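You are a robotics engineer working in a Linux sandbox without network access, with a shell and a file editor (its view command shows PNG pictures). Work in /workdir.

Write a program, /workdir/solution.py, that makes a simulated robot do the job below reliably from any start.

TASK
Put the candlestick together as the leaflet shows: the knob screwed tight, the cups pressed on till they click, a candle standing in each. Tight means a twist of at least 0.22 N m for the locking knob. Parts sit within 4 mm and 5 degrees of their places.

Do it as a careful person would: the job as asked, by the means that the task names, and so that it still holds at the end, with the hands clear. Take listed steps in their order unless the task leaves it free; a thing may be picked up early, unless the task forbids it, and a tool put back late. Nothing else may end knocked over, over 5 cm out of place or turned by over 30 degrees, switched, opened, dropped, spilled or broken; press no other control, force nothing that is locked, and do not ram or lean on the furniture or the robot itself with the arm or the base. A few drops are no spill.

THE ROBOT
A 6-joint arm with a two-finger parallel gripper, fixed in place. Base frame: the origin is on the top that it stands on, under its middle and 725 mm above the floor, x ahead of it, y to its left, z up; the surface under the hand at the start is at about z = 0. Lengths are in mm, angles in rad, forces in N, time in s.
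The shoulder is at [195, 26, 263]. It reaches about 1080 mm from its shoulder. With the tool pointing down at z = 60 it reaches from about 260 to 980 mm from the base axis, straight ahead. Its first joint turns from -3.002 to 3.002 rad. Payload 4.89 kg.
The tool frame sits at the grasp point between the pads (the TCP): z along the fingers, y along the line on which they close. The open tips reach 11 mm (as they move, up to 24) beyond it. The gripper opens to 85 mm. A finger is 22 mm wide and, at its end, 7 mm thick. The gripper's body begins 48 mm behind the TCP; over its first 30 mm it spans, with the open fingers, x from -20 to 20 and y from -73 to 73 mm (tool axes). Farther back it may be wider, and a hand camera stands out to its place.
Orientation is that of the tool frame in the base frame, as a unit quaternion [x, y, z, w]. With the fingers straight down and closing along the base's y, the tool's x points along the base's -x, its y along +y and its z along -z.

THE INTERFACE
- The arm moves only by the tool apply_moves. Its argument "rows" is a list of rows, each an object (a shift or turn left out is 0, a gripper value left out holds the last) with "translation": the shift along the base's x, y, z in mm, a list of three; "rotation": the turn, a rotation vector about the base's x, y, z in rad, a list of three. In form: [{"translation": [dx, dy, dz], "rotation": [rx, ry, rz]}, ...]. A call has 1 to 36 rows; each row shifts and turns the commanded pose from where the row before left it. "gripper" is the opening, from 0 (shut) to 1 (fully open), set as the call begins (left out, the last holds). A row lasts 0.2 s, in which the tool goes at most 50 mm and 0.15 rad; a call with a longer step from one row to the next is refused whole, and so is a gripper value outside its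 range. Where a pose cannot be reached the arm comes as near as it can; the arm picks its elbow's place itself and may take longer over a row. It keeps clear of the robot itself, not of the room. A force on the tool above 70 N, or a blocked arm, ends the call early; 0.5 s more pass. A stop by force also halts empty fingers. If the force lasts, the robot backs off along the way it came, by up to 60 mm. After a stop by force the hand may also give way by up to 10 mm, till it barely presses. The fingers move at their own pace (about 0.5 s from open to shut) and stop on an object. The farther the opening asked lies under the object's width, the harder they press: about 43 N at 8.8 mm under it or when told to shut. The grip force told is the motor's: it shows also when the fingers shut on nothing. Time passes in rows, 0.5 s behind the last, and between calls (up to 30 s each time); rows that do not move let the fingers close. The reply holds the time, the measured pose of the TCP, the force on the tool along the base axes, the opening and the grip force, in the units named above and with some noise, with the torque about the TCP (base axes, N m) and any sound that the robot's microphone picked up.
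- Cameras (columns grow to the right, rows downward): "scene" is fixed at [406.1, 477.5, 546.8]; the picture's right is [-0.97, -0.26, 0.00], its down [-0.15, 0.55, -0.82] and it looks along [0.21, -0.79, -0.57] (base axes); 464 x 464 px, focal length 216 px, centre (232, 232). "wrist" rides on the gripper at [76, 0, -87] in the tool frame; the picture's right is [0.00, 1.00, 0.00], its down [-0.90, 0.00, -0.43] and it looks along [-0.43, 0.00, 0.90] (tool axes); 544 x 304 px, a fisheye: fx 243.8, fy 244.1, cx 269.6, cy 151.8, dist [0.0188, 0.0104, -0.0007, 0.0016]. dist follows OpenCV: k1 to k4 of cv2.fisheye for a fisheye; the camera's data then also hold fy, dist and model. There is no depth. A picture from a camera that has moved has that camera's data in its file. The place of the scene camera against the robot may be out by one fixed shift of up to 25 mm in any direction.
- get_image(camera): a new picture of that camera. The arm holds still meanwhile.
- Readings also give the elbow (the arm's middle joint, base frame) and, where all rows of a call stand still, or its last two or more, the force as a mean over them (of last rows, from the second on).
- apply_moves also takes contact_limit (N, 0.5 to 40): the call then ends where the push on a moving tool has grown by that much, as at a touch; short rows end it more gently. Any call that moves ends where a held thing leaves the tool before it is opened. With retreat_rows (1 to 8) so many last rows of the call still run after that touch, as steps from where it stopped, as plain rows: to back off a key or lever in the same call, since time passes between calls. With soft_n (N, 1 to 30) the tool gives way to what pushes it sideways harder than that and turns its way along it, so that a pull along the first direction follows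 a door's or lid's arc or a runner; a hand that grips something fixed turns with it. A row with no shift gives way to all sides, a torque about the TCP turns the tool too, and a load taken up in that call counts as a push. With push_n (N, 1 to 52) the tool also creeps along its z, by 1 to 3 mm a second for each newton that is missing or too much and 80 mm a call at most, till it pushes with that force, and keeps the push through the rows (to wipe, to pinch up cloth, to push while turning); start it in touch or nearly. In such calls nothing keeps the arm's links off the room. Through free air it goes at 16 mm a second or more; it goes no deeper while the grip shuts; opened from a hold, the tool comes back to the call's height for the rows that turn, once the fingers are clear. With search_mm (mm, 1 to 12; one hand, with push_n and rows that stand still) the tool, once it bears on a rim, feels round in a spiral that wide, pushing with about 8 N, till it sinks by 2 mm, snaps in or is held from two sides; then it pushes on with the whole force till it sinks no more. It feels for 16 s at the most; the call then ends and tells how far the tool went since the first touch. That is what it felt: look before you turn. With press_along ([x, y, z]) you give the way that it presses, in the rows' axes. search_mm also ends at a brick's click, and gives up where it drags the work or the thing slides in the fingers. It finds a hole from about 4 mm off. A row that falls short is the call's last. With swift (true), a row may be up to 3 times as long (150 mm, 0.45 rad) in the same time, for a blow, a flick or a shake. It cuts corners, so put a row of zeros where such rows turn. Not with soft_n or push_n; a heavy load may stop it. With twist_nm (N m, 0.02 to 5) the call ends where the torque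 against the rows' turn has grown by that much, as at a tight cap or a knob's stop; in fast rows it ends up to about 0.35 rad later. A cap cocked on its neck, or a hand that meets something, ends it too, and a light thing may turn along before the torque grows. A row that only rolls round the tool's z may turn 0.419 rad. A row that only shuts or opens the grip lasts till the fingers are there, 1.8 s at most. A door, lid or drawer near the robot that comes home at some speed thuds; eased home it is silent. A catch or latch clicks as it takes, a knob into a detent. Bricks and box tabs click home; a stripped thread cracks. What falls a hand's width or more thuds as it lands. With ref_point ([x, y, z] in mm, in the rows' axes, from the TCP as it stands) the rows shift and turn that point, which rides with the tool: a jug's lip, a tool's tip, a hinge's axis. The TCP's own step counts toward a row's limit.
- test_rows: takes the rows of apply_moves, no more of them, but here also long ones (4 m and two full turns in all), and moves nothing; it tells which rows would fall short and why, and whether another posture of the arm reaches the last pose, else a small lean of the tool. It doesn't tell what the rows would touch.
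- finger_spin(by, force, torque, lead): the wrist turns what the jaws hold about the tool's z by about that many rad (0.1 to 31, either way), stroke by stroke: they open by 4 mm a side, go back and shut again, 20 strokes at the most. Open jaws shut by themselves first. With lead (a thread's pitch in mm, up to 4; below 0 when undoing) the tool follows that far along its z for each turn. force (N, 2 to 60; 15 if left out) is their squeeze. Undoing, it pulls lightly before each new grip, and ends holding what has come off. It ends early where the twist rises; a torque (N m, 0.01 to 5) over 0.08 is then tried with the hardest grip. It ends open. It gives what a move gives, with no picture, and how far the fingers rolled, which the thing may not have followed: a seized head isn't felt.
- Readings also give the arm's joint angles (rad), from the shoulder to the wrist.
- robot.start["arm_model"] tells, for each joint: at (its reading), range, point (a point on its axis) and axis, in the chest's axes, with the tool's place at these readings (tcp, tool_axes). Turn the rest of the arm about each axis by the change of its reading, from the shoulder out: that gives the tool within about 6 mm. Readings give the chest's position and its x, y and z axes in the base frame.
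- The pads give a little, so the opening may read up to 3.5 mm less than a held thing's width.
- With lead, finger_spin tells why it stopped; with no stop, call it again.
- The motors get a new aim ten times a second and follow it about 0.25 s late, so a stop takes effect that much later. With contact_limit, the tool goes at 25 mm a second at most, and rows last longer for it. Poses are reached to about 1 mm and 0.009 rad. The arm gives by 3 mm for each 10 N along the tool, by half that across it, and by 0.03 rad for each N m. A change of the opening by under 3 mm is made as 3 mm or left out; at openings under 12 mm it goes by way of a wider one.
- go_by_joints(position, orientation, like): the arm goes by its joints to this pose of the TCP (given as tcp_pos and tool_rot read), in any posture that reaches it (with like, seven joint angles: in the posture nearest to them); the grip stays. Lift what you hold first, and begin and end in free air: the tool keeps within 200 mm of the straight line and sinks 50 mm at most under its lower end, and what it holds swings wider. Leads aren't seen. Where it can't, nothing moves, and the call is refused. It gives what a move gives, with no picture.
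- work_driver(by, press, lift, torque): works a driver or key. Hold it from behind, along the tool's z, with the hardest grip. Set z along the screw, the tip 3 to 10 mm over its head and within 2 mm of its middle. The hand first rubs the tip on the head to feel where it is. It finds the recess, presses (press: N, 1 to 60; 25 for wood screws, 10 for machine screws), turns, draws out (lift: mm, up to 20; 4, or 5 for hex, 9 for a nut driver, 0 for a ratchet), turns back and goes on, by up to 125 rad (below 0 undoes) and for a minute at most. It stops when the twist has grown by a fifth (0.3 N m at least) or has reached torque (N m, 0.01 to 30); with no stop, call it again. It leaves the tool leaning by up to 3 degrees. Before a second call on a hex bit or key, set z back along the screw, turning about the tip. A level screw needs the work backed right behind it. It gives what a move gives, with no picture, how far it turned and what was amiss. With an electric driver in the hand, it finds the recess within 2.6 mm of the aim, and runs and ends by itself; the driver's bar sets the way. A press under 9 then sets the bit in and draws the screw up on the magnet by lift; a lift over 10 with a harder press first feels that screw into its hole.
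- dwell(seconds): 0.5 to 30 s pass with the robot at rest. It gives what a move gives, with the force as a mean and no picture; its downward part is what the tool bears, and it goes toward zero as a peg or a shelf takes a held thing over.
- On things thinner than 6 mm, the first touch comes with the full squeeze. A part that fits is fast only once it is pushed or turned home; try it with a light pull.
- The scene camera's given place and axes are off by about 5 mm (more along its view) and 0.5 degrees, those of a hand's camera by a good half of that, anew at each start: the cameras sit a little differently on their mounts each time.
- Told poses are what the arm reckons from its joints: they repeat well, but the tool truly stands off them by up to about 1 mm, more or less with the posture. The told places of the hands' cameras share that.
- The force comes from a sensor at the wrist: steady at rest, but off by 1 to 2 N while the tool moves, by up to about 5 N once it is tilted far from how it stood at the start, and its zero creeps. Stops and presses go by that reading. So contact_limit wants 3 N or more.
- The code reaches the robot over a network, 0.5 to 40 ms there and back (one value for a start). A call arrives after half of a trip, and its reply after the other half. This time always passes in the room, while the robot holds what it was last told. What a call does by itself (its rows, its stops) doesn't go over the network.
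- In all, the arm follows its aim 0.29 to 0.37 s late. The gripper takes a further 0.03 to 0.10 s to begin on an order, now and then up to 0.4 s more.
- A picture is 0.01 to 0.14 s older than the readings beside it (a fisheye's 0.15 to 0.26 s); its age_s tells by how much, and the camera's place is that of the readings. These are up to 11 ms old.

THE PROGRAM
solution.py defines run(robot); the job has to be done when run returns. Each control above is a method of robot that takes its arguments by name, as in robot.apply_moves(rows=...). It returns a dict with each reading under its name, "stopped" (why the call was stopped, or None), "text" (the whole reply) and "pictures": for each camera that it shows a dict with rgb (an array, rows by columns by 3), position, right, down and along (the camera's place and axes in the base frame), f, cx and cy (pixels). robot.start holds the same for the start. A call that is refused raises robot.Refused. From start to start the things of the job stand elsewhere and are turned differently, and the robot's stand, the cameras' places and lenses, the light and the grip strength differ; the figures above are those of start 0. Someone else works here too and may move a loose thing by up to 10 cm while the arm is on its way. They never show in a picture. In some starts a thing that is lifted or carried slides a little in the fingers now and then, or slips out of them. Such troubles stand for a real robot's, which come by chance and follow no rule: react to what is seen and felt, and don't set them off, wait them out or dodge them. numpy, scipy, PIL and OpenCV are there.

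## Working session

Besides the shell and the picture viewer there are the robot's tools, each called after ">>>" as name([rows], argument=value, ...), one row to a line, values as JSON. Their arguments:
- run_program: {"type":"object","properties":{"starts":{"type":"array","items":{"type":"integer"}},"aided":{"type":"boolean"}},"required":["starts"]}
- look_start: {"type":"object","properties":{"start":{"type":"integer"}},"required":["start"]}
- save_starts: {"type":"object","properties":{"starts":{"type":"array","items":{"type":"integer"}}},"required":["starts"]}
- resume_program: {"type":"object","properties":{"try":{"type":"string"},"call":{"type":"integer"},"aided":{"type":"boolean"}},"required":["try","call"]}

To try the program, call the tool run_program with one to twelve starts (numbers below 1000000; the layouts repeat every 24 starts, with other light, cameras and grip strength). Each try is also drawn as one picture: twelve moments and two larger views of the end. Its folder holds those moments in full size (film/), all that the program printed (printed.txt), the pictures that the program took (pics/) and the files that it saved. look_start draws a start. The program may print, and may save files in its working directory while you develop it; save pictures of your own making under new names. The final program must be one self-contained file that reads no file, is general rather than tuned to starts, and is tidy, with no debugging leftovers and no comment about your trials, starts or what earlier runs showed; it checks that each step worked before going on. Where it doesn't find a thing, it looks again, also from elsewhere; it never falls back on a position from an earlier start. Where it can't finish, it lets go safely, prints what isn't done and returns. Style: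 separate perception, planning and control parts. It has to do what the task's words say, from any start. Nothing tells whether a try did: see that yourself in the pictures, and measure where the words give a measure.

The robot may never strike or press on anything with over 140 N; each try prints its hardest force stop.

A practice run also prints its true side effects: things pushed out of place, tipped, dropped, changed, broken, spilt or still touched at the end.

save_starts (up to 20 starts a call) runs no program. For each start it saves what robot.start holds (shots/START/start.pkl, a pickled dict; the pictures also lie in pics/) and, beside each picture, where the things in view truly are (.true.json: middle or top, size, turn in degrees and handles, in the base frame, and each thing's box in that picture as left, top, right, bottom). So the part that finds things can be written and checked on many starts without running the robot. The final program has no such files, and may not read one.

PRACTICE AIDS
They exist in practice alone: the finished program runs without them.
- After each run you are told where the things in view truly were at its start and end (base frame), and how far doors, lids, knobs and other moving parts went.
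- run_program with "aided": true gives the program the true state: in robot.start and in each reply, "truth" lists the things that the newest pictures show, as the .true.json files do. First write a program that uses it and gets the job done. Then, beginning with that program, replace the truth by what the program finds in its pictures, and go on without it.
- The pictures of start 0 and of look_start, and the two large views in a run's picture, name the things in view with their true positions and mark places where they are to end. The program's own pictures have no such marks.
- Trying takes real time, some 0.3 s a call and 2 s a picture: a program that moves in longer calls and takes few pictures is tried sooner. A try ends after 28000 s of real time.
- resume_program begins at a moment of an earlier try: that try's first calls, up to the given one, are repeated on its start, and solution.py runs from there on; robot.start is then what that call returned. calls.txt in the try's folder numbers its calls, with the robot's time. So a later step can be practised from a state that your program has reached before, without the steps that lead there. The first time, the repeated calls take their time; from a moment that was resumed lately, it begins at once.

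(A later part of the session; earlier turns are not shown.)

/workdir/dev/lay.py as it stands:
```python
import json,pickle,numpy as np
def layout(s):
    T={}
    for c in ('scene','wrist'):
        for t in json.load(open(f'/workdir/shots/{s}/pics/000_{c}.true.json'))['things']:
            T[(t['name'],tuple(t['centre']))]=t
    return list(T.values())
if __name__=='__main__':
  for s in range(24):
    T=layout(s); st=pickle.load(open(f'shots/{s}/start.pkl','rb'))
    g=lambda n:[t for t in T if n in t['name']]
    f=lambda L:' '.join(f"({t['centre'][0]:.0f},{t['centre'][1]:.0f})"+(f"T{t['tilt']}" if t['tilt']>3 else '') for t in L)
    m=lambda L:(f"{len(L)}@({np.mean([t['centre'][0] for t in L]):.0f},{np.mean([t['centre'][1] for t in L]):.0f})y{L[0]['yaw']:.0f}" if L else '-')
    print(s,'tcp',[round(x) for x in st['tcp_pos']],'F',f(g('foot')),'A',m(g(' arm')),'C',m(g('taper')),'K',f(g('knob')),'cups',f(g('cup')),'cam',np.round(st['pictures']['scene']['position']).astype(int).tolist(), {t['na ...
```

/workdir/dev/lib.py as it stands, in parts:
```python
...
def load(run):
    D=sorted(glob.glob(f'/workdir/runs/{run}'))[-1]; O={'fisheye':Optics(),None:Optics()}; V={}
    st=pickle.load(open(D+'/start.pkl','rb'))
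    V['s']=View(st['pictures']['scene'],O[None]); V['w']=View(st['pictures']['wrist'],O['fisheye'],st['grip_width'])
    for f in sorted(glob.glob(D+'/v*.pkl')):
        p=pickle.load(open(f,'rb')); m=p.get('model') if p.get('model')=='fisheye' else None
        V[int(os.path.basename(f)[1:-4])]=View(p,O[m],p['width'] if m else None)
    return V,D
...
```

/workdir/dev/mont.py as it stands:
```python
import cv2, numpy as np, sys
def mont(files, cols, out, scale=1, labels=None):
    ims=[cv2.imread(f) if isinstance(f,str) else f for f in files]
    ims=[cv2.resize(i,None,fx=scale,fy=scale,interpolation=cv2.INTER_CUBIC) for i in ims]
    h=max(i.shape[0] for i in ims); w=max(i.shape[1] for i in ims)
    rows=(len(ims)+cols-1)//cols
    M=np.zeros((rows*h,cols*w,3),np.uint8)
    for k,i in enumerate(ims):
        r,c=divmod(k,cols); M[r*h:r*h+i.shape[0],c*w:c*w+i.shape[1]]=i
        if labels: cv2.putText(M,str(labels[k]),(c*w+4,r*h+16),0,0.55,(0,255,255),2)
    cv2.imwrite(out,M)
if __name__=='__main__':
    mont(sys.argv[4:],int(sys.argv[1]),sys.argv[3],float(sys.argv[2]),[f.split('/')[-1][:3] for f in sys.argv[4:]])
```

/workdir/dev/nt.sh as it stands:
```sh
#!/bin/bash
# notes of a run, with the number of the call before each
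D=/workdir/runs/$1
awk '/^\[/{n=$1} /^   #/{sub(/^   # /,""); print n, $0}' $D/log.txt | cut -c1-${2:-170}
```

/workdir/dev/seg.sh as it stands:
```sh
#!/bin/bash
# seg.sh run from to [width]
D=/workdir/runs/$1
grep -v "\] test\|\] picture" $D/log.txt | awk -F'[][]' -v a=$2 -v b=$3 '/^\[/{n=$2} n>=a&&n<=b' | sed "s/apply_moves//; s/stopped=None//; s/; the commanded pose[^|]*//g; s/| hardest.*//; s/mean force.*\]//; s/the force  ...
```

```bash
cd /workdir; cat src/i_hand.py src/k_job.py
```

```text
# ======================================================================================
# Control: the hand
# ======================================================================================

STILL = {'translation': [0.0, 0.0, 0.0]}
FULL_OPENING, LOOKING_OPENING = 85.0, 14.0
MOST_KNOCKS = 3
GIVE = np.array([0.15, 0.15, 0.3])      # mm that the arm gives for each N


class Failure(Exception):
    """The job cannot go on."""


class Setback(Exception):
    """A step did not work, and may be tried again."""


class Hindered(Setback):
    """A move through what seemed free air fell short."""


class Lost(Setback):
    """A part has gone from the fingers or from its place, and has to be looked for."""

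    def __init__(self, part, how):
        super().__init__(f'the {part.kind.name} {how}')
        self.part = part


def rows_through(poses, step=49.5, angle=0.148):
    """Rows that lead from the first pose through the others in straight lines."""
    rows = []
    for start, goal in zip(poses, poses[1:]):
        shift = goal[:3, 3] - start[:3, 3]
        vector = turn_vector(goal[:3, :3] @ start[:3, :3].T)
        count = int(max(1, np.ceil(norm(shift) / step), np.ceil(norm(vector) / angle)))
        rows += [{'translation': (shift / count).tolist(), 'rotation': (vector / count).tolist()}] * count
    return rows


class Hand:
    """The robot's hand: moves to absolute poses, grips, feels, listens and takes pictures."""

    def __init__(self, robot, world):
        self.robot, self.world = robot, world
        self.reading = robot.start
        self.optics = Optics()
        self.settled = False
        self.held = None            # the held part, with its pose in the tool's frame
        self.held_width = 0.0
        self.free_force = np.zeros(3)
        self.clicked = False
        self.barred = []            # poses on the way to which the arm met something

    @property
    def pose(self):
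        return frame(Rotation.from_quat(self.reading['tool_rot']).as_matrix(), self.reading['tcp_pos'])

    @property
    def width(self):
        return float(self.reading['grip_width'])

    @property
    def load(self):
        """The force on the tool beyond what it felt in free air."""
        return np.array(self.reading['force'], float) - self.free_force

    def balls(self, opening=None):
        widths = {round(self.width), round(self.width if opening is None else opening)}
        return np.vstack([hand_balls(width) for width in widths] + ([part_balls(*self.held.solid)] if self.held else []))

    def call(self, name, **arguments):
        self.reading = getattr(self.robot, name)(**arguments)
        self.settled = False
        self.clicked |= bool(re.search(r'heard:.*(snap|click)', self.reading['text']))
        if self.held and (self.width < self.held_width - 6 or 'left the tool' in (self.reading['stopped'] or '')):
            part, self.held = Part(self.held.kind, self.pose @ self.held.pose, sure=False), None
            raise Lost(part, 'slipped out of the fingers')
        return self.reading['stopped']

    def run(self, rows, opening=None, **options):
        """Run rows; tells why they were cut short, if so."""
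        if opening is not None:
            options['gripper'] = float(np.clip(opening / FULL_OPENING, 0, 1))
        for first in range(0, len(rows), 36):
            if self.call('apply_moves', rows=rows[first:first + 36], **options):
                return self.reading['stopped']
        self.settled = rows[-2:] == [STILL] * 2
        return None

    def move(self, *goals, step=49.5, settle=0, opening=None):
        """Go through free air, by way of the poses."""
        stopped = self.run(rows_through([self.pose, *goals], step) + [STILL] * settle, opening)
        if stopped and self.held:
            self.run([STILL] * 2)
        if stopped or goals and norm(self.pose[:3, 3] - goals[-1][:3, 3]) > (5 if settle else 15):
            raise Hindered(f'a move fell short ({stopped})')

    def feel(self, *goals, limit, step=5.0):
        """Go gently by way of the poses, or until the push has grown by the limit."""
        return self.run(rows_through([self.pose, *goals], step), contact_limit=limit)

    def relieve(self):
        """Give way to what the tool presses on."""
        for _ in range(3):
            if norm(self.load) > 4:
                self.run([{'translation': (GIVE * self.load).tolist()}, STILL])

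    def open_to(self, opening):
        self.held = None
        self.move(settle=2, opening=opening)

    def close_on(self, width):
        """Grip firmly; False if what is between the pads has another width."""
        self.move(settle=3, opening=max(width - 12, 0))
        return abs(self.width - width) < 0.1 * width + 1

    def can_follow(self, poses):
        thinned = poses[:-6:len(poses) // 28 + 1] + poses[-6:]
        return not self.robot.test_rows(rows=rows_through([self.pose, *thinned], 1000, 3)).get('would fall short')

    def travel(self, ways, opening=None):
        """Go to the first pose of the first way that can be followed to its end; tells which."""
        balls = self.balls(opening)
        untried = [number for number, way in enumerate(ways) if not any(alike(way[0], pose, 60) for pose in self.barred)]
        for number in untried[:40]:
            first, *rest = ways[number]
            route = plan_route(self.world, self.pose, first, balls)
            if route and self.can_follow(route + rest):
                self.follow(route, opening)
                self.free_force = np.array(self.reading['force'], float)
                return number
            note('no way', number, route is not None)  #DEV
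        raise Setback('there is no free way for the arm')

    def follow(self, route, opening):
        """Go along a route; if something is in the way, go back along it and keep off its goal from now on."""
        poses = line(self.pose, *route, step=48.0)
        try:
            self.move(*route, settle=2, opening=opening)
        except Hindered:
            self.barred.append(route[-1])
            if len(self.barred) > MOST_KNOCKS:
                raise Failure('the arm keeps meeting things that it does not see') from None
            reached = np.argmin([norm((pose - self.pose) * [200, 200, 200, 1]) for pose in poses])
            self.move(*poses[:reached][::-1], step=25, settle=2)
            raise

    def look(self):
        if not self.settled:
            self.move(settle=2)
        return View(self.robot.get_image(camera='wrist')['pictures']['wrist'], self.optics, self.width)


# ======================================================================================
# Control: the job
# ======================================================================================

THREAD_PITCH = 1.25
TIGHT = 0.3             # N m, with some to spare over the 0.22 asked
PATIENCE = 36           # steps for each kind of part; one that fails counts twice


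class Job:
    """Mounts the parts one by one, in the leaflet's order."""

    def __init__(self, robot):
        self.world = World()
        self.hand = Hand(robot, self.world)
        self.scout = Scout(self.hand, self.world)
        self.failed_grips = []
        self.entangled = False      # True after a setback, until the hand has come clear
        self.missing = None         # a part that has to be looked for

    def run(self):
        self.persist(self.scout.survey, 'the table could not be surveyed')
        for kind in KINDS:
            self.mount_all(kind)
        self.persist(self.inspect, 'the candlestick could not be checked')
        self.mount_all(CANDLES)

    def attempt(self, step, *arguments):
        """Take a step, after coming clear of the last setback; False if it meets with a new one."""
        try:
            if self.entangled:
                self.entangled = False
                self.come_clear()
            step(*arguments)
        except (Setback, self.hand.robot.Refused) as setback:
            print(f'Setback: {setback}.')
            note('SETBACK', setback)  #DEV
            self.entangled = True
            if isinstance(setback, Lost):
                self.missing = setback.part
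        return not self.entangled

    def persist(self, step, failure):
        if not any(self.attempt(step) for _ in range(3)):
            raise Failure(failure)

    def come_clear(self):
        hand = self.hand
        hand.relieve()
        if not hand.held:
            hand.open_to(min(hand.width + 12, 55))
        if hand.pose[2, 3] < 200:
            hand.feel(backed(hand.pose, 0, 25 * bool(hand.held)), limit=15)
            hand.feel(backed(hand.pose, 50), limit=15)

    def mount_all(self, kind):
        patience = PATIENCE
        while self.world.free_seats(kind):
            if patience <= 0:
                raise Failure(f'too much went wrong with the {kind.name}s')
            patience -= 1 if self.attempt(self.advance, kind) else 2

    def advance(self, kind):
        """Do the next thing for this kind: search, or fetch a part and mount it or put it down better."""
        hand, loose = self.hand, self.world.loose_parts(kind)
        if self.missing:
            part, self.missing = self.missing, None
            self.search(part.kind, part.middle)
        elif not hand.held and not loose:
            self.search(kind)
        elif not hand.held:
            self.fetch(loose[0])
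        if hand.held and not self.mount():
            self.put_down()

    def search(self, kind, near=None):
        if not any(self.scout.search(kind, place) for place in (near, None, None)):
            raise Failure(f'no loose {kind.name} was found')

    def fetch(self, part):
        """Take a loose part in hand; if it is hemmed in, take a neighbour instead or shove it clear."""
        hand, world = self.hand, self.world
        if self.pick(part):
            return
        near = world.neighbours(part, 150)
        shoves = [] if near and plan_picks(world, part, hand.pose, near) else plan_shoves(world, part, hand.pose)
        note('hemmed in', len(near), len(shoves))  #DEV
        if shoves:
            self.shove(part, shoves)
        elif not any(self.pick(other) for other in near):
            world.forget(part)
            if world.loose_parts(part.kind):      # its turn comes again; if it is the last, the table is searched anew
                world.loose.append(Part(part.kind, part.pose, sure=False))
            raise Setback(f'there is no way to grip the {part.kind.name}')

    def shove(self, part, ways):
        hand = self.hand
        above, behind, through, _ = ways[hand.travel(ways, opening=0)]
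        part.sure = False
        if not hand.feel(behind, limit=6):
            hand.feel(through, limit=7)
            shift = (hand.pose[:3, 3] - behind[:3, 3]) * [1, 1, 0]
            part.pose = shifted(part.pose, unit(shift) * max(norm(shift) - RUN_UP, 0))
            note('shoved', shift)  #DEV
            hand.move(shifted(hand.pose, -4 * unit(shift)))
        hand.feel(backed(hand.pose, STANDOFF), limit=15)

    def pick(self, part):
        """Take a loose part in hand; False if there is no way to grip it."""
        hand, world, kind = self.hand, self.world, part.kind
        examined = False
        for _ in range(5):
            if not part.sure:
                examined = True
                if not self.scout.examine(part):
                    raise Lost(part, 'is not where it was')
            picks = [pick for pick in plan_picks(world, part, hand.pose) if not self.has_failed(pick.tool)]
            if not picks and examined:
                return False
            if not picks:
                part.sure = False
                continue
            pick = picks[hand.travel([pick.way for pick in picks], picks[0].grip.width + SPARE)]
            fit = fit_resting(kind, part.pose, [hand.look()], world.solids(part))
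            moved = carry(fit.pose, kind.shape.middle) - part.middle
            note('pick', kind.name, pick.grip.family, round(pick.cost), fit.quality, moved, part.middle)  #DEV
            if fit.quality < SURE and not (examined and fit.quality > 0.3):
                part.sure = False
                continue
            if fit.quality >= SURE:
                part.pose = fit.pose if kind.shape.period or tilt_of(part.pose) > 0.3 else shifted(part.pose, moved)
            if norm(moved) < 6 or fit.quality < SURE:
                self.grip(part, pick)
                return True
        raise Setback(f'the {kind.name} could not be seen well')

    def has_failed(self, tool):
        """Whether this very grip has failed twice, or grips at the same place four times."""
        near = [pose for pose in self.failed_grips if norm(pose[:3, 3] - tool[:3, 3]) < 10]
        return len(near) >= 4 or sum(alike(pose, tool, 10) for pose in near) >= 2

    def grip(self, part, pick):
        hand, tool = self.hand, part.pose @ pick.grip.pose
        self.failed_grips.append(tool)
        part.sure = False
        if abs(hand.width - pick.grip.width - SPARE) > 3:
            hand.open_to(pick.grip.width + SPARE)
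        hand.feel(backed(tool, STANDOFF - 15), tool, limit=7)
        note('at grip', hand.pose[:3, 3] - tool[:3, 3])  #DEV
        if norm(hand.pose[:3, 3] - tool[:3, 3]) > 3.5:
            raise Setback(f'the fingers met something on their way to the {part.kind.name}')
        if not hand.close_on(pick.grip.width):
            raise Setback(f'the grip on the {part.kind.name} is {hand.width:.0f} mm wide')
        self.failed_grips.pop()
        self.world.forget(part)
        held = inverse(pick.grip.pose)
        held[:3, 3] += (tool[:3, 3] - hand.pose[:3, 3]) @ tool[:3, :3] * [1, 0, 1]
        hand.held, hand.held_width = Part(part.kind, held), hand.width
        hand.move(backed(hand.pose, 0, pick.lift), backed(hand.pose, 40, pick.lift), step=16)

    def measure_held(self, view):
        held, shape = self.hand.held, self.hand.held.kind.shape
        fit = fit_held(shape, held.pose, view)
        if fit.quality < 0.8:
            fit = either_way_up(shape, fit, lambda guess: fit_held(shape, guess, view), 0.1)
        note('held', held.kind.name, fit.quality, carry(fit.pose, held.kind.shape.middle) - held.middle, np.degrees(turn_vector(fit.pose[:3, :3] @ held.pose[:3, :3].T)))  #DEV
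        if fit.quality > LIKELY:
            held.pose = fit.pose
        view.own_parts.append((shape, view.tool @ held.pose))

    def measure_carrier(self, kind, index, view):
        """Measure what a part is to be mounted on; False if the whole candlestick may have moved."""
        world, place = self.world, (kind.carrier, index if kind.carrier else 0)
        shape, pose = world.placed(*place)
        fit = fit_in_place(shape, pose, [view], world.candlestick(place))
        note('carrier', index, fit.quality, (inverse(pose) @ fit.pose)[:3, 3], np.degrees(turn_vector(pose[:3, :3].T @ fit.pose[:3, :3])))  #DEV
        if fit.quality < LIKELY:
            return False
        if kind.carrier is None:
            world.foot = fit.pose
            return fit.quality > SURE
        former = world.seat(kind, index)
        world.mounted[place] = inverse(world.foot) @ fit.pose
        return fit.quality > SURE and alike(former, world.seat(kind, index), 4)

    def mount(self):
        """Mount the held part; False if that cannot be done in this grip."""
        hand, world, kind = self.hand, self.world, self.hand.held.kind
        foot_checked, tries = False, 0
        for _ in range(7):
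            placings = plan_mounts(world, kind, hand.held.pose, hand.held_width, hand.pose)
            if not placings or tries == 3:
                break
            placing = placings[hand.travel([placing.way for placing in placings])]
            view, planned = hand.look(), hand.held.pose
            self.measure_held(view)
            if not self.measure_carrier(kind, placing.index, view) and not foot_checked:
                foot_checked = True
                self.scout.find_foot_again()
                continue
            tool = aligned(placing.tool, hand.held.pose, world.seat(kind, placing.index), not kind.shape.period)
            if norm(tool[:3, 3] - placing.tool[:3, 3]) > 5 or angle_between(planned[:3, 2], hand.held.pose[:3, 2]) > deg(4):
                continue
            seat = world.seat(kind, placing.index)
            if self.insert(kind, tool, bearing(tool[:3, 0]) + deg(60) * tries) and self.fasten(kind, seat):
                self.release(kind, placing.index, seat)
                return True
            tries += 1
            hand.relieve()
            hand.move(backed(hand.pose, 0, tool[2, 3] + kind.hover - hand.pose[2, 3]), step=16)
        return False

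    def insert(self, kind, tool, heading):
        """Lower the held part onto its seat; if it meets the rim, try both ways along a heading. True if it is in."""
        hand = self.hand

        def height():
            return hand.pose[2, 3] - tool[2, 3]

        hand.clicked = False
        for aim in (shifted(tool, aside * level(heading)) for aside in (0, 2.2, -2.2)):
            hand.move(backed(aim, 0, kind.entry + 5), step=16, settle=1)
            touched = hand.feel(backed(aim, 0, -8), limit=5, step=4)
            note('insert', kind.name, height(), hand.pose[:2, 3] - tool[:2, 3], hand.load)  #DEV
            before = np.inf
            while kind.slack - 1.5 < height() < before - 1.5:
                before = height()
                hand.feel(backed(hand.pose, 0, -8 - before), limit=max(15 - hand.load[2], 5), step=2)
                note('pushed', height(), hand.pose[:2, 3] - tool[:2, 3], hand.load)  #DEV
                hand.relieve()
            if height() < kind.slack:
                return bool(touched) and height() > -7 and norm(hand.pose[:2, 3] - tool[:2, 3]) < 5
            hand.move(backed(hand.pose, 0, kind.entry + 5 - height()))
        return False

    def fasten(self, kind, seat):
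        """Make the inserted part fast; False if it is still loose in the fingers."""
        return self.screw(seat) if kind is KNOBS else self.press() if kind is CUPS else True

    def release(self, kind, index, seat):
        """Let go of a mounted part; one that only its weight holds is then looked at."""
        hand, world = self.hand, self.world
        world.mounted[kind, index] = inverse(world.foot) @ seat
        hand.open_to(hand.held_width + SPARE)
        hand.move(backed(hand.pose, STANDOFF), step=25, settle=2)
        if kind in (ARMS, CANDLES) and not self.scout.confirm(kind, index, [hand.look()]):
            raise Setback(f'the {kind.name} does not sit right')

    def press(self):
        """Press the cup down, harder each time, until it clicks; if it does not, try it with a light pull."""
        hand = self.hand
        for force in (25, 31, 37):
            hand.feel(backed(hand.pose, 0, -GIVE[2] * force - 6), limit=force, step=1.5)
            hand.relieve()
            if hand.clicked:
                return True
        holds = hand.feel(backed(hand.pose, 0, 7), limit=6, step=1.5)
        hand.relieve()
        return bool(holds)

    def screw(self, seat):
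        """Screw the knob on and tighten it; if it binds above its seat, take it off again."""
        hand, knob, width = self.hand, self.hand.held, self.hand.held_width
        self.run_down()
        for _ in range(8):
            stopped = hand.call('finger_spin', by=12, force=20, torque=TIGHT, lead=THREAD_PITCH)
            height = (hand.pose @ knob.pose)[2, 3] - seat[2, 3]
            note('knob', height)  #DEV
            if stopped and 'torque asked' in stopped:
                if abs(height) < 4.5:
                    return True
                break
        for _ in range(3):
            if abs(hand.width - width) > 3:
                hand.call('finger_spin', by=-31, force=30, torque=2 * TIGHT, lead=-THREAD_PITCH)
        if abs(hand.width - width) > 3:
            self.world.loose.insert(0, Part(KNOBS, seat, sure=False))
            raise Setback('the knob did not go tight')
        hand.held = knob
        return False

    def run_down(self):
        """Turn the inserted knob in long strokes until it resists; ends with open fingers round it."""
        hand, lead = self.hand, THREAD_PITCH / (2 * np.pi)
        centre, height = (hand.pose @ hand.held.pose)[:3, 3], hand.pose[2, 3] - 2.4 * lead
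        poses = [shifted(turned(hand.pose, -angle * UP, centre), -(lead * angle + min(angle, 1.0)) * UP)
                 for angle in np.arange(0, 2.5, 0.14)]
        resisted = hand.run(rows_through(poses), twist_nm=0.12)
        for stroke in range(10):
            hand.open_to(hand.held_width + 12)
            if resisted:
                return
            tool = frame(pointing_down(facing(centre) + 2.65), (*centre[:2], height - 5.3 * lead * stroke))
            back = Posture(hand.pose).roll + 2.65
            hand.run(rows_through([turned(hand.pose, share * back * UP) for share in (0, 0.5, 1)], angle=0.41))
            hand.move(tool)
            resisted = not hand.close_on(hand.held_width) or hand.run(
                [{'translation': [0, 0, -0.41 * lead], 'rotation': [0, 0, -0.41]}] * 13, twist_nm=0.1)
        hand.open_to(hand.held_width + 12)

    def put_down(self):
        """Set the held part on the table, upright if possible, to grip it anew."""
        hand, world, kind = self.hand, self.world, self.hand.held.kind
        places = free_places(world)
        for _ in range(3):
            planned = hand.held.pose
            placings = plan_put_downs(world, kind, planned, hand.held_width, hand.pose, places, np.inf)
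            placings = promising_first(world, kind, planned, placings)
            if not placings:
                raise Setback(f'there is no place to put the {kind.name} down')
            placing = placings[hand.travel([placing.way for placing in placings])]
            self.measure_held(hand.look())
            if angle_between(planned[:3, 2], hand.held.pose[:3, 2]) < deg(5):
                break
        target = placing.tool @ planned
        tool = aligned(placing.tool, hand.held.pose, target, not kind.shape.period)
        hand.move(backed(tool, 0, 14), step=20, settle=1)
        hand.feel(backed(tool, 0, -12), limit=4, step=2)
        note('put down', kind.name, np.degrees(tilt_of(target)), hand.pose[:3, 3] - tool[:3, 3])  #DEV
        hand.open_to(hand.held_width + SPARE)
        world.loose.insert(0, Part(kind, levelled(kind.shape, target), sure=tilt_of(target) < 0.1))
        hand.move(backed(hand.pose, STANDOFF), step=20)

    def inspect(self):
        """Look at the finished candlestick; a candle that does not stand in its cup counts as loose again."""
        world = self.world
        views = self.scout.views_round(world.foot[:3, 3] + 130 * UP, 330, floor=225)
        for index in range(len(CANDLES.seats)):
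            if (CANDLES, index) in world.mounted:
                self.scout.confirm(CANDLES, index, views)

    def withdraw(self):
        """Set down anything that is still held, and take the hand up and clear."""
        hand = self.hand
        if hand.held:
            self.put_down()
        poses = [backed(hand.pose, 0, max(height - hand.pose[2, 3], 0)) for height in (330, 260)]
        hand.travel([[within_reach(self.world, pose)] for pose in poses])

    def finish(self):
        self.persist(self.withdraw, 'the hand could not be taken clear')

    def left_to_do(self):
        return [f'{len(self.world.free_seats(kind))} {kind.name}(s)' for kind in KINDS if self.world.free_seats(kind)]


def run(robot):
    robot = spy(robot)  #DEV
    job = Job(robot)
    for step in (job.run, job.finish):
        try:
            step()
        except Exception as error:      # whatever it is, the hand should still let go and come clear
            print(f'Stopped: {error}.')
            import traceback; traceback.print_exc()  #DEV
    left = job.left_to_do()
    print(f'Not mounted: {", ".join(left)}.' if left else 'The candlestick is put together.')
```

```bash
cd /workdir; dev/nt.sh 032_start340 220 | head -60; dev/seg.sh 032_start340 70 77 420; ls runs/032_start340; cat dev/harness.py
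```

```text
[7] leaflet scores [1.1 1.1 1.1 0.0 0.0 0.5 1.1 1.1] [0.0 1.0 1.0 113.0 -178.0 -20.0 0.0 1.0]
[7] leaflet ([567.0 -369.7] 0.44)
[16] foot [290.0 -300.0 0.0] 0.96 [290.5 -300.4 -0.8] [-1.1 -0.6 -2.7]
[25] leaflet scores [1.7 1.7 0.1 0.0 0.0 0.6 1.7 1.7] [0.0 0.0 37.0 72.0 154.0 -37.0 0.0 0.0]
[25] leaflet ([570.1 -371.6] 0.05)
[25] spot arm ((0.36 (335.00 -135.00 39.00) True) (0.35 (361.00 -55.00 40.00) True) (0.33 (348.00 -95.00 40.00) True) (0.31 (374.00 -15.00 39.00) True) (0.10 (301.00 -79.00 40.00) False) (0.08 (280.00 -72.00 40.00) False
[25] spot candle ((0.53 (353.00 -458.00 54.00) True) (0.46 (354.00 -508.00 54.00) True) (0.39 (354.00 -558.00 54.00) True) (0.29 (354.00 -605.00 54.00) False) (0.13 (199.00 -724.00 54.00) False) (0.11 (425.00 -660.00 54.
[25] spot knob ((0.60 (130.00 -450.00 19.00) True))
[25] spot cup ((0.39 (87.00 -360.00 17.00) False) (0.39 (198.00 -726.00 17.00) False) (0.33 (427.00 -665.00 17.00) False) (0.22 (310.00 -479.00 18.00) False) (0.20 (362.00 -618.00 17.00) False))
[28] pick arm (45 20 0 0 10.00) 19 0.79 [0.9 -0.9 0.4] [334.7 -134.6 39.5]
[29] at grip [0.1 -0.3 -0.0]
[34] held arm 0.93 [-0.3 -0.1 0.7] [0.2 0.2 0.0]
[34] carrier 3 0.90 [-0.2 0.1 0.1] [0.0 -0.0 -0.0]
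[36] insert arm 0.20 [0.2 -0.3] [0.3 0.1 1.0]
[39] confirm arm 3 0.82 [-4.4 -0.1 2.6] 2.79
[42] pick arm (55 20 0 0 10.00) 21 0.75 [0.6 -0.3 0.1] [347.9 -95.2 39.6]
[43] at grip [0.3 -0.2 -0.2]
[48] held arm 0.84 [-0.4 -0.2 0.0] [0.0 0.0 -0.0]
[48] carrier 0 0.93 [0.2 -0.2 0.1] [0.0 0.0 -0.0]
[50] insert arm -0.04 [0.2 -0.4] [0.0 0.2 0.9]
[53] confirm arm 0 0.78 [-1.2 -0.1 0.7] 0.90
[56] pick arm (45 20 0 0 10.00) 23 0.75 [0.8 -0.2 0.3] [360.8 -55.0 39.5]
[57] at grip [0.5 -0.7 -0.5]
[62] held arm 0.78 [-0.6 0.1 -0.5] [0.1 0.1 -0.2]
[62] carrier 2 0.57 [0.1 0.6 0.1] [0.0 -0.0 0.1]
[64] insert arm 0.45 [-0.1 -0.3] [-0.5 0.1 1.3]
[67] confirm arm 2 0.80 [-4.2 -1.0 2.5] 2.67
[68] no way 0 True
[71] pick arm (55 20 0 180 10.00) 54 0.86 [1.0 -0.3 0.7] [373.8 -15.0 39.2]
[72] at grip [-0.1 0.4 -0.3]
[75] no way 0 True
[75] SETBACK there is no free way for the arm
[78] no way 0 True
[78] SETBACK there is no free way for the arm
[81] no way 0 True
[81] SETBACK there is no free way for the arm
[82] no way 0 True
[82] SETBACK there is no free way for the arm
[83] no way 0 True
[83] SETBACK there is no free way for the arm
[84] no way 0 True
[84] SETBACK there is no free way for the arm
[85] no way 0 True
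[85] SETBACK there is no free way for the arm
[86] no way 0 True
[86] SETBACK there is no free way for the arm
[87] no way 0 True
[87] SETBACK there is no free way for the arm
[88] no way 0 True
[88] SETBACK there is no free way for the arm
[89] no way 0 True
[89] SETBACK there is no free way for the arm
[90] no way 0 True
[90] SETBACK there is no free way for the arm
[91] no way 0 True
[91] SETBACK there is no free way for the arm
[92] no way 0 True
[92] SETBACK there is no free way for the arm
[93] no way 0 True
[93] SETBACK there is no free way for the arm
[70] t=141.2  12 {gripper: 0.32} p=[363.8, -11.8, 117.3] q=[-0.489, -0.101] F=[-0.3, 0.2, 0.3] M=[-0.01, -0.04, 0.0] w=28.1 g=0.0  
   # pick arm (55 20 0 180 10.00) 54 0.86 [1.0 -0.3 0.7] [373.8 -15.0 39.2]
[72] t=144.7  14 {contact_limit: 7} p=[364.9, -11.7, 48.0] q=[-0.494, 0.244] F=[-0.1, 0.1, 0.3] M=[-0.01, -0.01, 0.02] w=28.1 g=0.1  
   # at grip [-0.1 0.4 -0.3]
[73] t=146.1  3 {gripper: 0.0} p=[364.9, -11.8, 48.0] q=[-0.494, 0.243] F=[-0.3, -0.6, 0.2] M=[-0.03, 0.01, -0.02] w=10.0 g=32.8  
[74] t=147.7  5 {} p=[364.8, -11.9, 120.3] q=[-0.494, -0.113] F=[-0.4, -0.1, -0.4] M=[0.01, -0.05, 0.0] w=10.0 g=32.9  
   # no way 0 True
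   # SETBACK there is no free way for the arm
[76] t=149.7  6 {contact_limit: 15} p=[365.0, -12.1, 145.6] q=[-0.494, -0.211] F=[-0.4, -0.3, -0.5] M=[0.05, -0.05, -0.01] w=10.0 g=32.8  
[77] t=152.5  11 {contact_limit: 15} p=[365.0, -12.5, 195.1] q=[-0.496, -0.354] F=[-0.4, -0.2, -0.4] M=[0.03, -0.05, -0.01] w=10.0 g=32.6  
   # no way 0 True
   # SETBACK there is no free way for the arm
calls.txt
film
film.png
log.txt
pics
printed.txt
solution.py
start.pkl
v004.pkl
v007.pkl
v010.pkl
v013.pkl
v016.pkl
v019.pkl
v022.pkl
v025.pkl
v028.pkl
v034.pkl
v039.pkl
v042.pkl
v048.pkl
v053.pkl
v056.pkl
v062.pkl
v067.pkl
v071.pkl
import pickle as _pk
np.set_printoptions(precision=2,suppress=True,linewidth=200)
class Spy:
    """dev only: logs calls and saves pictures"""
    def __init__(s,robot,verbose=True):
        s.r=robot; s.start=robot.start; s.Refused=robot.Refused; s.n=0; s.last=robot.start; s.truth=robot.start.get('truth'); s.verbose=verbose
        s.log=open('log.txt','w')
        _pk.dump(dict(robot.start),open('start.pkl','wb'))
    def __getattr__(s,name):
        def f(**kw):
            s.n+=1
            r=getattr(s.r,name)(**kw)
            if r.get('truth') is not None: s.truth=r['truth']
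            if name=='get_image':
                _pk.dump(dict(r['pictures'][kw['camera']],width=s.last['grip_width'],tcp=s.last['tcp_pos'],rot=s.last['tool_rot'],truth=r.get('truth')),open(f'v{s.n:03d}.pkl','wb'))
                s.log.write(f'[{s.n}] picture {kw["camera"]}\n')
            elif name=='test_rows': s.log.write(f'[{s.n}] test {r["text"]}\n')
            else:
                s.last=r
                skip=('time','tcp_pos','tool_rot','force:','torque','grip_','joint','elbow','chest')
                extra=' | '.join(l for l in r['text'].split('\n') if not l.startswith(skip))
                o={k:v for k,v in kw.items() if k!='rows'}
                s.log.write(f"[{s.n}] t={r['time']} {name} {len(kw.get('rows',[]))} {o} p={r['tcp_pos']} R={r['tool_rot']} q={r['joint angles'][:2]} F={r['force']} M={r['torque']} w={r['grip_width']} g={r['grip_force']} stopped={r['stopped']} {extra}\n")
            s.log.flush()
            return r
        return f
    def say(s,*a):
        s.log.write('   # '+' '.join(str(x) for x in a)+'\n'); s.log.flush()
    def things(s,name): return [t for t in s.truth if name in t['name']]
_SPY=[]
def spy(robot):
    _SPY.append(Spy(robot)); return _SPY[-1]
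def _fmt(x):
    if isinstance(x,(float,np.floating)): return f'{x:.2f}'
    if isinstance(x,np.ndarray): return '['+' '.join(f'{v:.1f}' for v in x.ravel())+']'
    if isinstance(x,(tuple,list)): return '('+' '.join(_fmt(v) for v in x)+')'
    return str(x)
def note(*a):
    if _SPY: _SPY[-1].say(*[_fmt(x) for x in a])
```

```bash
cd /workdir; grep -n "test " runs/032_start340/log.txt | sed -n '1,30p' | cut -c1-520; grep -h "test " runs/03[0-2]*/log.txt runs/02[68]*/log.txt | grep -v "none" | sed 's/^\[[0-9]*\] //' | cut -c1-100 | sed 's/[0-9.-]\+/N/g' | sort | uniq -c | sort -rn | head -20
```

```text
2:[2] test every row is in reach
5:[5] test every row is in reach
10:[8] test every row is in reach
13:[11] test every row is in reach
16:[14] test every row is in reach
20:[17] test every row is in reach
23:[20] test every row is in reach
26:[23] test every row is in reach
35:[26] test every row is in reach
43:[32] test every row is in reach
55:[40] test every row is in reach
63:[46] test every row is in reach
75:[54] test every row is in reach
83:[60] test every row is in reach
95:[68] test would fall short: row 24, 25, 26, 27, 28 (row 24: joint 6 at its end (1 is at the shoulder); short by 77.0 mm and 0.0 rad; another posture of the arm reaches the last pose)
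97:[69] test every row is in reach
105:[75] test would fall short: row 2, 3, 4, 5, 6, 7, 8, 9, 10, 11, 12, 13, 14 (row 2: joint 6 at its end (1 is at the shoulder); short by 95.0 mm and 0.105 rad; another posture of the arm reaches the last pose)
110:[78] test would fall short: row 2, 3, 4, 5, 6, 7, 8, 9, 10, 11, 12, 13, 14 (row 2: joint 6 at its end (1 is at the shoulder); short by 76.0 mm and 0.105 rad; another posture of the arm reaches the last pose)
115:[81] test would fall short: row 2, 3, 4, 5, 6, 7, 8, 9, 10, 11, 12, 13, 14 (row 2: joint 6 at its end (1 is at the shoulder); short by 95.0 mm and 0.105 rad; another posture of the arm reaches the last pose)
118:[82] test would fall short: row 2, 3, 4, 5, 6, 7, 8, 9, 10, 11, 12, 13, 14 (row 2: joint 6 at its end (1 is at the shoulder); short by 95.0 mm and 0.105 rad; another posture of the arm reaches the last pose)
121:[83] test would fall short: row 2, 3, 4, 5, 6, 7, 8, 9, 10, 11, 12, 13, 14 (row 2: joint 6 at its end (1 is at the shoulder); short by 95.0 mm and 0.105 rad; another posture of the arm reaches the last pose)
124:[84] test would fall short: row 2, 3, 4, 5, 6, 7, 8, 9, 10, 11, 12, 13, 14 (row 2: joint 6 at its end (1 is at the shoulder); short by 95.0 mm and 0.105 rad; another posture of the arm reaches the last pose)
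127:[85] test would fall short: row 2, 3, 4, 5, 6, 7, 8, 9, 10, 11, 12, 13, 14 (row 2: joint 6 at its end (1 is at the shoulder); short by 95.0 mm and 0.105 rad; another posture of the arm reaches the last pose)
130:[86] test would fall short: row 2, 3, 4, 5, 6, 7, 8, 9, 10, 11, 12, 13, 14 (row 2: joint 6 at its end (1 is at the shoulder); short by 95.0 mm and 0.105 rad; another posture of the arm reaches the last pose)
133:[87] test would fall short: row 2, 3, 4, 5, 6, 7, 8, 9, 10, 11, 12, 13, 14 (row 2: joint 6 at its end (1 is at the shoulder); short by 95.0 mm and 0.105 rad; another posture of the arm reaches the last pose)
136:[88] test would fall short: row 2, 3, 4, 5, 6, 7, 8, 9, 10, 11, 12, 13, 14 (row 2: joint 6 at its end (1 is at the shoulder); short by 95.0 mm and 0.105 rad; another posture of the arm reaches the last pose)
139:[89] test would fall short: row 2, 3, 4, 5, 6, 7, 8, 9, 10, 11, 12, 13, 14 (row 2: joint 6 at its end (1 is at the shoulder); short by 95.0 mm and 0.105 rad; another posture of the arm reaches the last pose)
142:[90] test would fall short: row 2, 3, 4, 5, 6, 7, 8, 9, 10, 11, 12, 13, 14 (row 2: joint 6 at its end (1 is at the shoulder); short by 95.0 mm and 0.105 rad; another posture of the arm reaches the last pose)
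145:[91] test would fall short: row 2, 3, 4, 5, 6, 7, 8, 9, 10, 11, 12, 13, 14 (row 2: joint 6 at its end (1 is at the shoulder); short by 95.0 mm and 0.105 rad; another posture of the arm reaches the last pose)
148:[92] test would fall short: row 2, 3, 4, 5, 6, 7, 8, 9, 10, 11, 12, 13, 14 (row 2: joint 6 at its end (1 is at the shoulder); short by 95.0 mm and 0.105 rad; another posture of the arm reaches the last pose)
   3325 test every row is in reach
     71 test would fall short: row N, N, N, N, N, N, N, N, N, N, N, N, N (row N: joint N at its end (N 
     24 test would fall short: row N, N, N, N, N, N, N, N, N, N, N, N, N, N (row N: joint N at its end
     20 test would fall short: row N, N, N, N, N, N, N, N, N, N, N, N, N (row N: the arm would meet the
     19 test would fall short: row N, N, N, N, N, N, N, N, N, N, N, N, N, N (row N: the arm would meet
     18 test would fall short: row N, N, N, N, N, N, N, N, N, N, N, N, N, N, N, N, N, N, N, N, N
     17 test would fall short: row N, N, N, N, N, N, N, N, N, N, N, N (row N: the arm would meet the rob
     15 test would fall short: row N, N, N, N, N, N, N, N, N, N, N (row N: the arm would meet the robot's
      9 test would fall short: row N, N, N, N, N, N, N, N, N, N, N, N, N, N, N, N, N, N (row N: jo
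      9 test would fall short: row N, N, N, N, N, N, N, N, N (row N: joint N at its end (N is at the should
      8 test would fall short: row N, N, N, N, N, N, N, N, N, N, N, N, N (row N: the arm would meet the 
      8 test would fall short: row N, N, N, N, N, N, N, N, N, N, N (row N: the arm would meet the robot's 
      6 test would fall short: row N, N, N, N, N, N, N, N, N, N, N, N, N, N, N, N, N (row N: the ar
      5 test would fall short: row N, N, N, N, N, N, N, N, N, N, N, N, N, N, N (row N: the arm would 
      5 test would fall short: row N, N, N, N, N, N, N, N, N, N, N, N, N, N (row N: the arm would meet 
      5 test would fall short: row N, N, N, N, N, N, N, N (row N: the arm would meet the robot's body; short
      4 test would fall short: row N, N, N, N, N, N, N, N, N, N, N, N, N (row N: the arm would meet th
      4 test would fall short: row N, N, N, N, N, N, N, N, N, N, N, N (row N: the arm would meet the robo
      4 test would fall short: row N, N, N, N, N, N, N, N, N, N (row N: the arm would meet the robot's body
      4 test would fall short: row N, N, N, N, N, N (row N: the arm would meet the robot's body; short by N
```

```bash
cd /workdir; python3 -c "
import pickle
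s=pickle.load(open('runs/032_start340/start.pkl','rb'))
for j in s['arm_model']['joints'] if 'joints' in s['arm_model'] else s['arm_model'].items(): print(j)
print(s['joint angles'], s['tool_rot'], s['tcp_pos'])
"; grep -n "^\[7[0-9]\] t=" runs/032_start340/log.txt | cut -c1-200; grep -h "test would" runs/0[1-3]*/log.txt | grep -o "(row [0-9]*: [^;]*;" | sed 's/row [0-9]*//' | sort | uniq -c; for d in runs/0[2-3]*; do n=$(grep -c "test would" $d/log.txt 2>/dev/null); [ "$n" != "0" ] && echo $d $n $(grep -h "test would" $d/log.txt | grep -o "(row [0-9]*: [^;]*;" | sed 's/row [0-9]*//' | sort | uniq -c); done; cat dev/lib.py
```

```text
('at', [-0.57072, 0.15987, 0.0, 1.71077, 1.87082, 1.57097, -0.57072])
('range', [[-2.96706, 2.96706], [-1.65806, 1.95477], [0.0, 0.0], [0.03491, 2.86234], [-1.15192, 4.76475], [-2.96706, 2.96706], [-3.05433, 3.05433]])
('point', [[60.0, 0.0, 0.0], [134.5, 116.1, 0.0], [134.5, 116.1, 0.0], [120.7, -30.7, 419.6], [435.9, -233.0, 303.9], [504.5, -126.1, 303.9], [588.7, -180.1, 203.9]])
('axis', [[0.0, 0.0, 1.0], [0.5402, 0.8415, 0.0], [0.0, 0.0, 0.0], [0.5402, 0.8415, 0.0], [-0.5402, -0.8415, 0.0], [-0.8415, 0.5402, -0.0002], [0.0001, -0.0002, -1.0]])
('slides', [False, False, False, False, False, False, False])
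('tcp', [588.7, -180.2, 61.8])
('tool_axes', [[-1.0, 0.0, -0.0001], [0.0, 1.0, -0.0002], [0.0001, -0.0002, -1.0]])
[-0.571, 0.161, 0.0, 1.71, 1.871, 1.571, -0.571] [0.0, 1.0, 0.0, 0.0] [588.5, -180.3, 324.7]
98:[70] t=141.2 apply_moves 12 {'gripper': 0.32941176470588235} p=[363.8, -11.8, 117.3] R=[0.988, -0.152, -0.002, 0.003] q=[-0.489, -0.101] F=[-0.3, 0.2, 0.3] M=[-0.01, -0.04, 0.0] w=28.1 g=0.0 stoppe
101:[72] t=144.7 apply_moves 14 {'contact_limit': 7} p=[364.9, -11.7, 48.0] R=[0.988, -0.156, 0.001, 0.0] q=[-0.494, 0.244] F=[-0.1, 0.1, 0.3] M=[-0.01, -0.01, 0.02] w=28.1 g=0.1 stopped=None 
103:[73] t=146.1 apply_moves 3 {'gripper': 0.0} p=[364.9, -11.8, 48.0] R=[0.988, -0.156, 0.001, 0.0] q=[-0.494, 0.243] F=[-0.3, -0.6, 0.2] M=[-0.03, 0.01, -0.02] w=10.0 g=32.8 stopped=None mean force:
104:[74] t=147.7 apply_moves 5 {} p=[364.8, -11.9, 120.3] R=[0.988, -0.156, 0.001, 0.0] q=[-0.494, -0.113] F=[-0.4, -0.1, -0.4] M=[0.01, -0.05, 0.0] w=10.0 g=32.9 stopped=None 
108:[76] t=149.7 apply_moves 6 {'contact_limit': 15} p=[365.0, -12.1, 145.6] R=[0.988, -0.156, 0.001, 0.0] q=[-0.494, -0.211] F=[-0.4, -0.3, -0.5] M=[0.05, -0.05, -0.01] w=10.0 g=32.8 stopped=None 
109:[77] t=152.5 apply_moves 11 {'contact_limit': 15} p=[365.0, -12.5, 195.1] R=[0.988, -0.156, 0.001, 0.0] q=[-0.496, -0.354] F=[-0.4, -0.2, -0.4] M=[0.03, -0.05, -0.01] w=10.0 g=32.6 stopped=None 
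113:[79] t=154.2 apply_moves 5 {'contact_limit': 15} p=[364.8, -12.1, 219.9] R=[0.988, -0.156, 0.001, 0.0] q=[-0.496, -0.407] F=[-0.4, 0.0, -0.7] M=[0.0, -0.05, 0.0] w=10.0 g=32.7 stopped=None 
    138 (: joint 6 at its end (1 is at the shoulder);
    409 (: the arm would meet the robot's body;
runs/027_start223
runs/030_start293 161 161 (: the arm would meet the robot's body;
runs/032_start340 138 138 (: joint 6 at its end (1 is at the shoulder);
import sys,pickle,time,glob,json,os
for _f in sorted(glob.glob('/workdir/src/[a-z]_*.py')): exec(compile(open(_f).read(),_f,'exec'))
def note(*a): pass
sys.path.insert(0,'/workdir/dev')
from mont import mont
from lay import layout
np.set_printoptions(precision=2,suppress=True,linewidth=200)
def load(run):
    D=sorted(glob.glob(f'/workdir/runs/{run}'))[-1]; O={'fisheye':Optics(),None:Optics()}; V={}
    st=pickle.load(open(D+'/start.pkl','rb'))
    V['s']=View(st['pictures']['scene'],O[None]); V['w']=View(st['pictures']['wrist'],O['fisheye'],st['grip_width'])
    for f in sorted(glob.glob(D+'/v*.pkl')):
        p=pickle.load(open(f,'rb')); m=p.get('model') if p.get('model')=='fisheye' else None
        V[int(os.path.basename(f)[1:-4])]=View(p,O[m],p['width'] if m else None)
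    return V,D
def draw(v,items,others=(),h=60,size=440,c=None):
    c=v.project(carry(items[0][1],items[0][0].middle)) if c is None else c
    x0,y0=int(c[0])-h,int(c[1])-h; sc=size/(2*h)
    im=cv2.warpAffine(v.rgb[...,::-1].copy(),np.array([[sc,0,-x0*sc],[0,sc,-y0*sc]]),(size,size),flags=cv2.INTER_CUBIC)
    for shape,pose in items:
        e=Edges(v,shape,pose,others)
        for u,o in zip((e.pixels-[x0,y0])*sc,e.outline): cv2.circle(im,(int(u[0]*16),int(u[1]*16)),18,(0,255,0) if o else (255,0,255),-1,cv2.LINE_AA,4)
    return im[::-1,::-1].copy()
def d6(a,b):
    d=inverse(a)@b; return np.r_[d[:3,3],np.degrees(turn_vector(d[:3,:3]))]
def calibrated(run):
    import re
    V,D=load(run); ks=[k for k in V if not isinstance(k,str)]
    start=V['w'].tool[:3,3]; V['w'].optics.learn_cast([V[k] for k in ks[:2]],towards(start,0,300))
    m=re.search(r'# foot \[(.*?)\]',open(D+'/log.txt').read()); g=[float(x) for x in m.group(1).split()]
    fit=calibrate_on_foot([V[k] for k in ks[2:5]],upright(g[0],g[1]))
    return V,D,fit.pose
def rebuild(run,stock,kind,mounted):
    import re
    V,D,foot=calibrated(run); w=World(); w.foot=foot
    m=re.findall(r'# leaflet \(\[(.*?)\] (.*?)\)',open(D+'/log.txt').read())[-1]; L=upright(*map(float,m[0].split()),0,deg(float(m[1])))
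    w.fixtures.update({LEAFLET:L,WALL:L}); S=Scout(None,w); ks=[k for k in V if not isinstance(k,str)]
    S.take_stock([V[k] for k in ks[:8]])
    for k,i in mounted: w.mounted[k,i]=inverse(foot)@w.seat(k,i)
    S.take_stock([V[k] for k in stock],kind)
    return V,w,Sgrep: runs/027_start223/log.txt: No such file or directory
```

```bash
cd /workdir; cp -r src bak/src_g; cat dev/mk.sh; grep -n "" runs/032_start340/calls.txt | sed -n '60,80p' | cut -c1-160; cat > solution.py <<'E'
import numpy as np
from scipy.spatial.transform import Rotation
def run(robot):
    s=robot.start
    print(s['joint angles'], s['tcp_pos'], s['tool_rot'])
    def t(name,rows):
        print(name, robot.test_rows(rows=rows)['text'][:260])
    t('up',[{'translation':[0,0,50]}])
    t('x',[{'translation':[30,0,0]}])
    t('-y',[{'translation':[0,-30,0]}])
    t('+y',[{'translation':[0,30,0]}])
    for a in (0.02,0.05,0.1,0.3,-0.02,-0.05,-0.08,-0.12):
        t(f'rot{a}',[{'rotation':[0,0,a]}])
    r=robot.apply_moves(rows=[{'rotation':[0,0,0.1]}]*3+[{}]*2)
    print(r['joint angles'],r['stopped'])
    for a in np.arange(0.2,0.42,0.02):
        t(f'rot-{a:.2f}',[{'rotation':[0,0,-a]}])
E
```

```text
#!/bin/bash
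cd /workdir; cat src/[a-z]_*.py dev/harness.py "$@" > solution.py
60:60 119.6 s test_rows
61:61 125.6 s apply_moves
62:62 125.6 s get_image
63:63 127.1 s apply_moves
64:64 130.7 s apply_moves
65:65 131.9 s apply_moves
66:66 133.5 s apply_moves
67:67 133.5 s get_image
68:68 138.1 s test_rows
69:69 138.1 s test_rows
70:70 141.2 s apply_moves
71:71 141.2 s get_image
72:72 144.7 s apply_moves
73:73 146.1 s apply_moves
74:74 147.7 s apply_moves
75:75 147.8 s test_rows
76:76 149.7 s apply_moves
77:77 152.5 s apply_moves
78:78 152.5 s test_rows
79:79 154.2 s apply_moves
80:80 156.8 s apply_moves
```

>>> resume_program(try="032_start340", call=74)

```text
start 340: the program ran to its end; ended at 149 s after 24 calls; force stops 0; side effects: cs arm0 is still touched; picture: runs/033_start340/film.png
truly, at the start (base frame, mm): candlestick foot middle [290.0, -300.0, 57.0], turned -165.0 degrees; candlestick arm middle [374.0, -16.0, 40.0], turned -18.0 degrees; taper candle middle [353.0, -458.0, 54.0], turned -90.0 degrees; candlestick arm middle [361.0, -55.0, 40.0], turned -18.0 degrees; taper candle middle [353.0, -508.0, 54.0], turned -90.0 degrees; candlestick arm middle [348.0, -95.0, 40.0], turned -18.0 degrees; taper candle middle [353.0, -558.0, 54.0], turned -90.0 degrees; candlestick arm middle [335.0, -135.0, 40.0], turned -18.0 degrees; taper candle middle [353.0, -608.0, 54.0], turned -90.0 degrees; candle cup middle [305.0, -480.0, 20.0], turned -90.0 degrees; candle cup middle [426.0, -664.0, 18.0], turned 67.0 degrees; candle cup middle [87.0, -360.0, 18.0], turned -96.0 degrees; candle cup middle [197.0, -726.0, 18.0], turned 78.0 degrees; locking knob middle [129.0, -449.0, 20.0], turned 153.0 degrees; leaflet middle [567.0, -375.0,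 133.0], turned -90.0 degrees; arm holder middle [354.0, -75.0, 11.0], turned -108.0 degrees
truly, at the end (base frame, mm): candlestick foot middle [290.0, -300.0, 57.0], turned -165.0 degrees; candlestick arm middle [375.0, -12.0, 111.0], turned -1.0 degrees; taper candle middle [353.0, -458.0, 54.0], turned -90.0 degrees; candlestick arm middle [227.0, -317.0, 85.0], turned -165.0 degrees; taper candle middle [353.0, -508.0, 54.0], turned -90.0 degrees; candlestick arm middle [353.0, -284.0, 85.0], turned 15.0 degrees; taper candle middle [353.0, -558.0, 54.0], turned -90.0 degrees; candlestick arm middle [308.0, -363.0, 85.0], turned -75.0 degrees; taper candle middle [353.0, -608.0, 54.0], turned -90.0 degrees; candle cup middle [305.0, -480.0, 20.0], turned -90.0 degrees; candle cup middle [426.0, -664.0, 18.0], turned 67.0 degrees; candle cup middle [87.0, -360.0, 18.0], turned -96.0 degrees; candle cup middle [197.0, -726.0, 18.0], turned 78.0 degrees; locking knob middle [129.0, -449.0, 20.0], turned 153.0 degrees; arm holder middle [354.0, -75.0, 11.0], turned -108.0 degrees; wax jug middle [598.0, 201.0, 60.0], turned 70.0 degrees
[-0.494, -0.113, 0.0, 2.653, 2.541, 1.571, 2.96] [364.8, -12.0, 120.3] [0.988, -0.157, 0.001, 0.0]
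up every row is in reach
x every row is in reach
-y every row is in reach
+y every row is in reach
rot0.02 every row is in reach
rot0.05 every row is in reach
rot0.1 every row is in reach
rot0.3 every row is in reach
rot-0.02 every row is in reach
rot-0.05 every row is in reach
rot-0.08 every row is in reach
rot-0.12 every row is in reach
[-0.494, -0.112, 0.0, 2.653, 2.543, 1.571, 2.663] None
rot-0.20 every row is in reach
rot-0.22 every row is in reach
rot-0.24 every row is in reach
rot-0.26 every row is in reach
rot-0.28 every row is in reach
rot-0.30 every row is in reach
rot-0.32 every row is in reach
rot-0.34 every row is in reach
rot-0.36 every row is in reach
rot-0.38 every row is in reach
rot-0.40 every row is in reach
```

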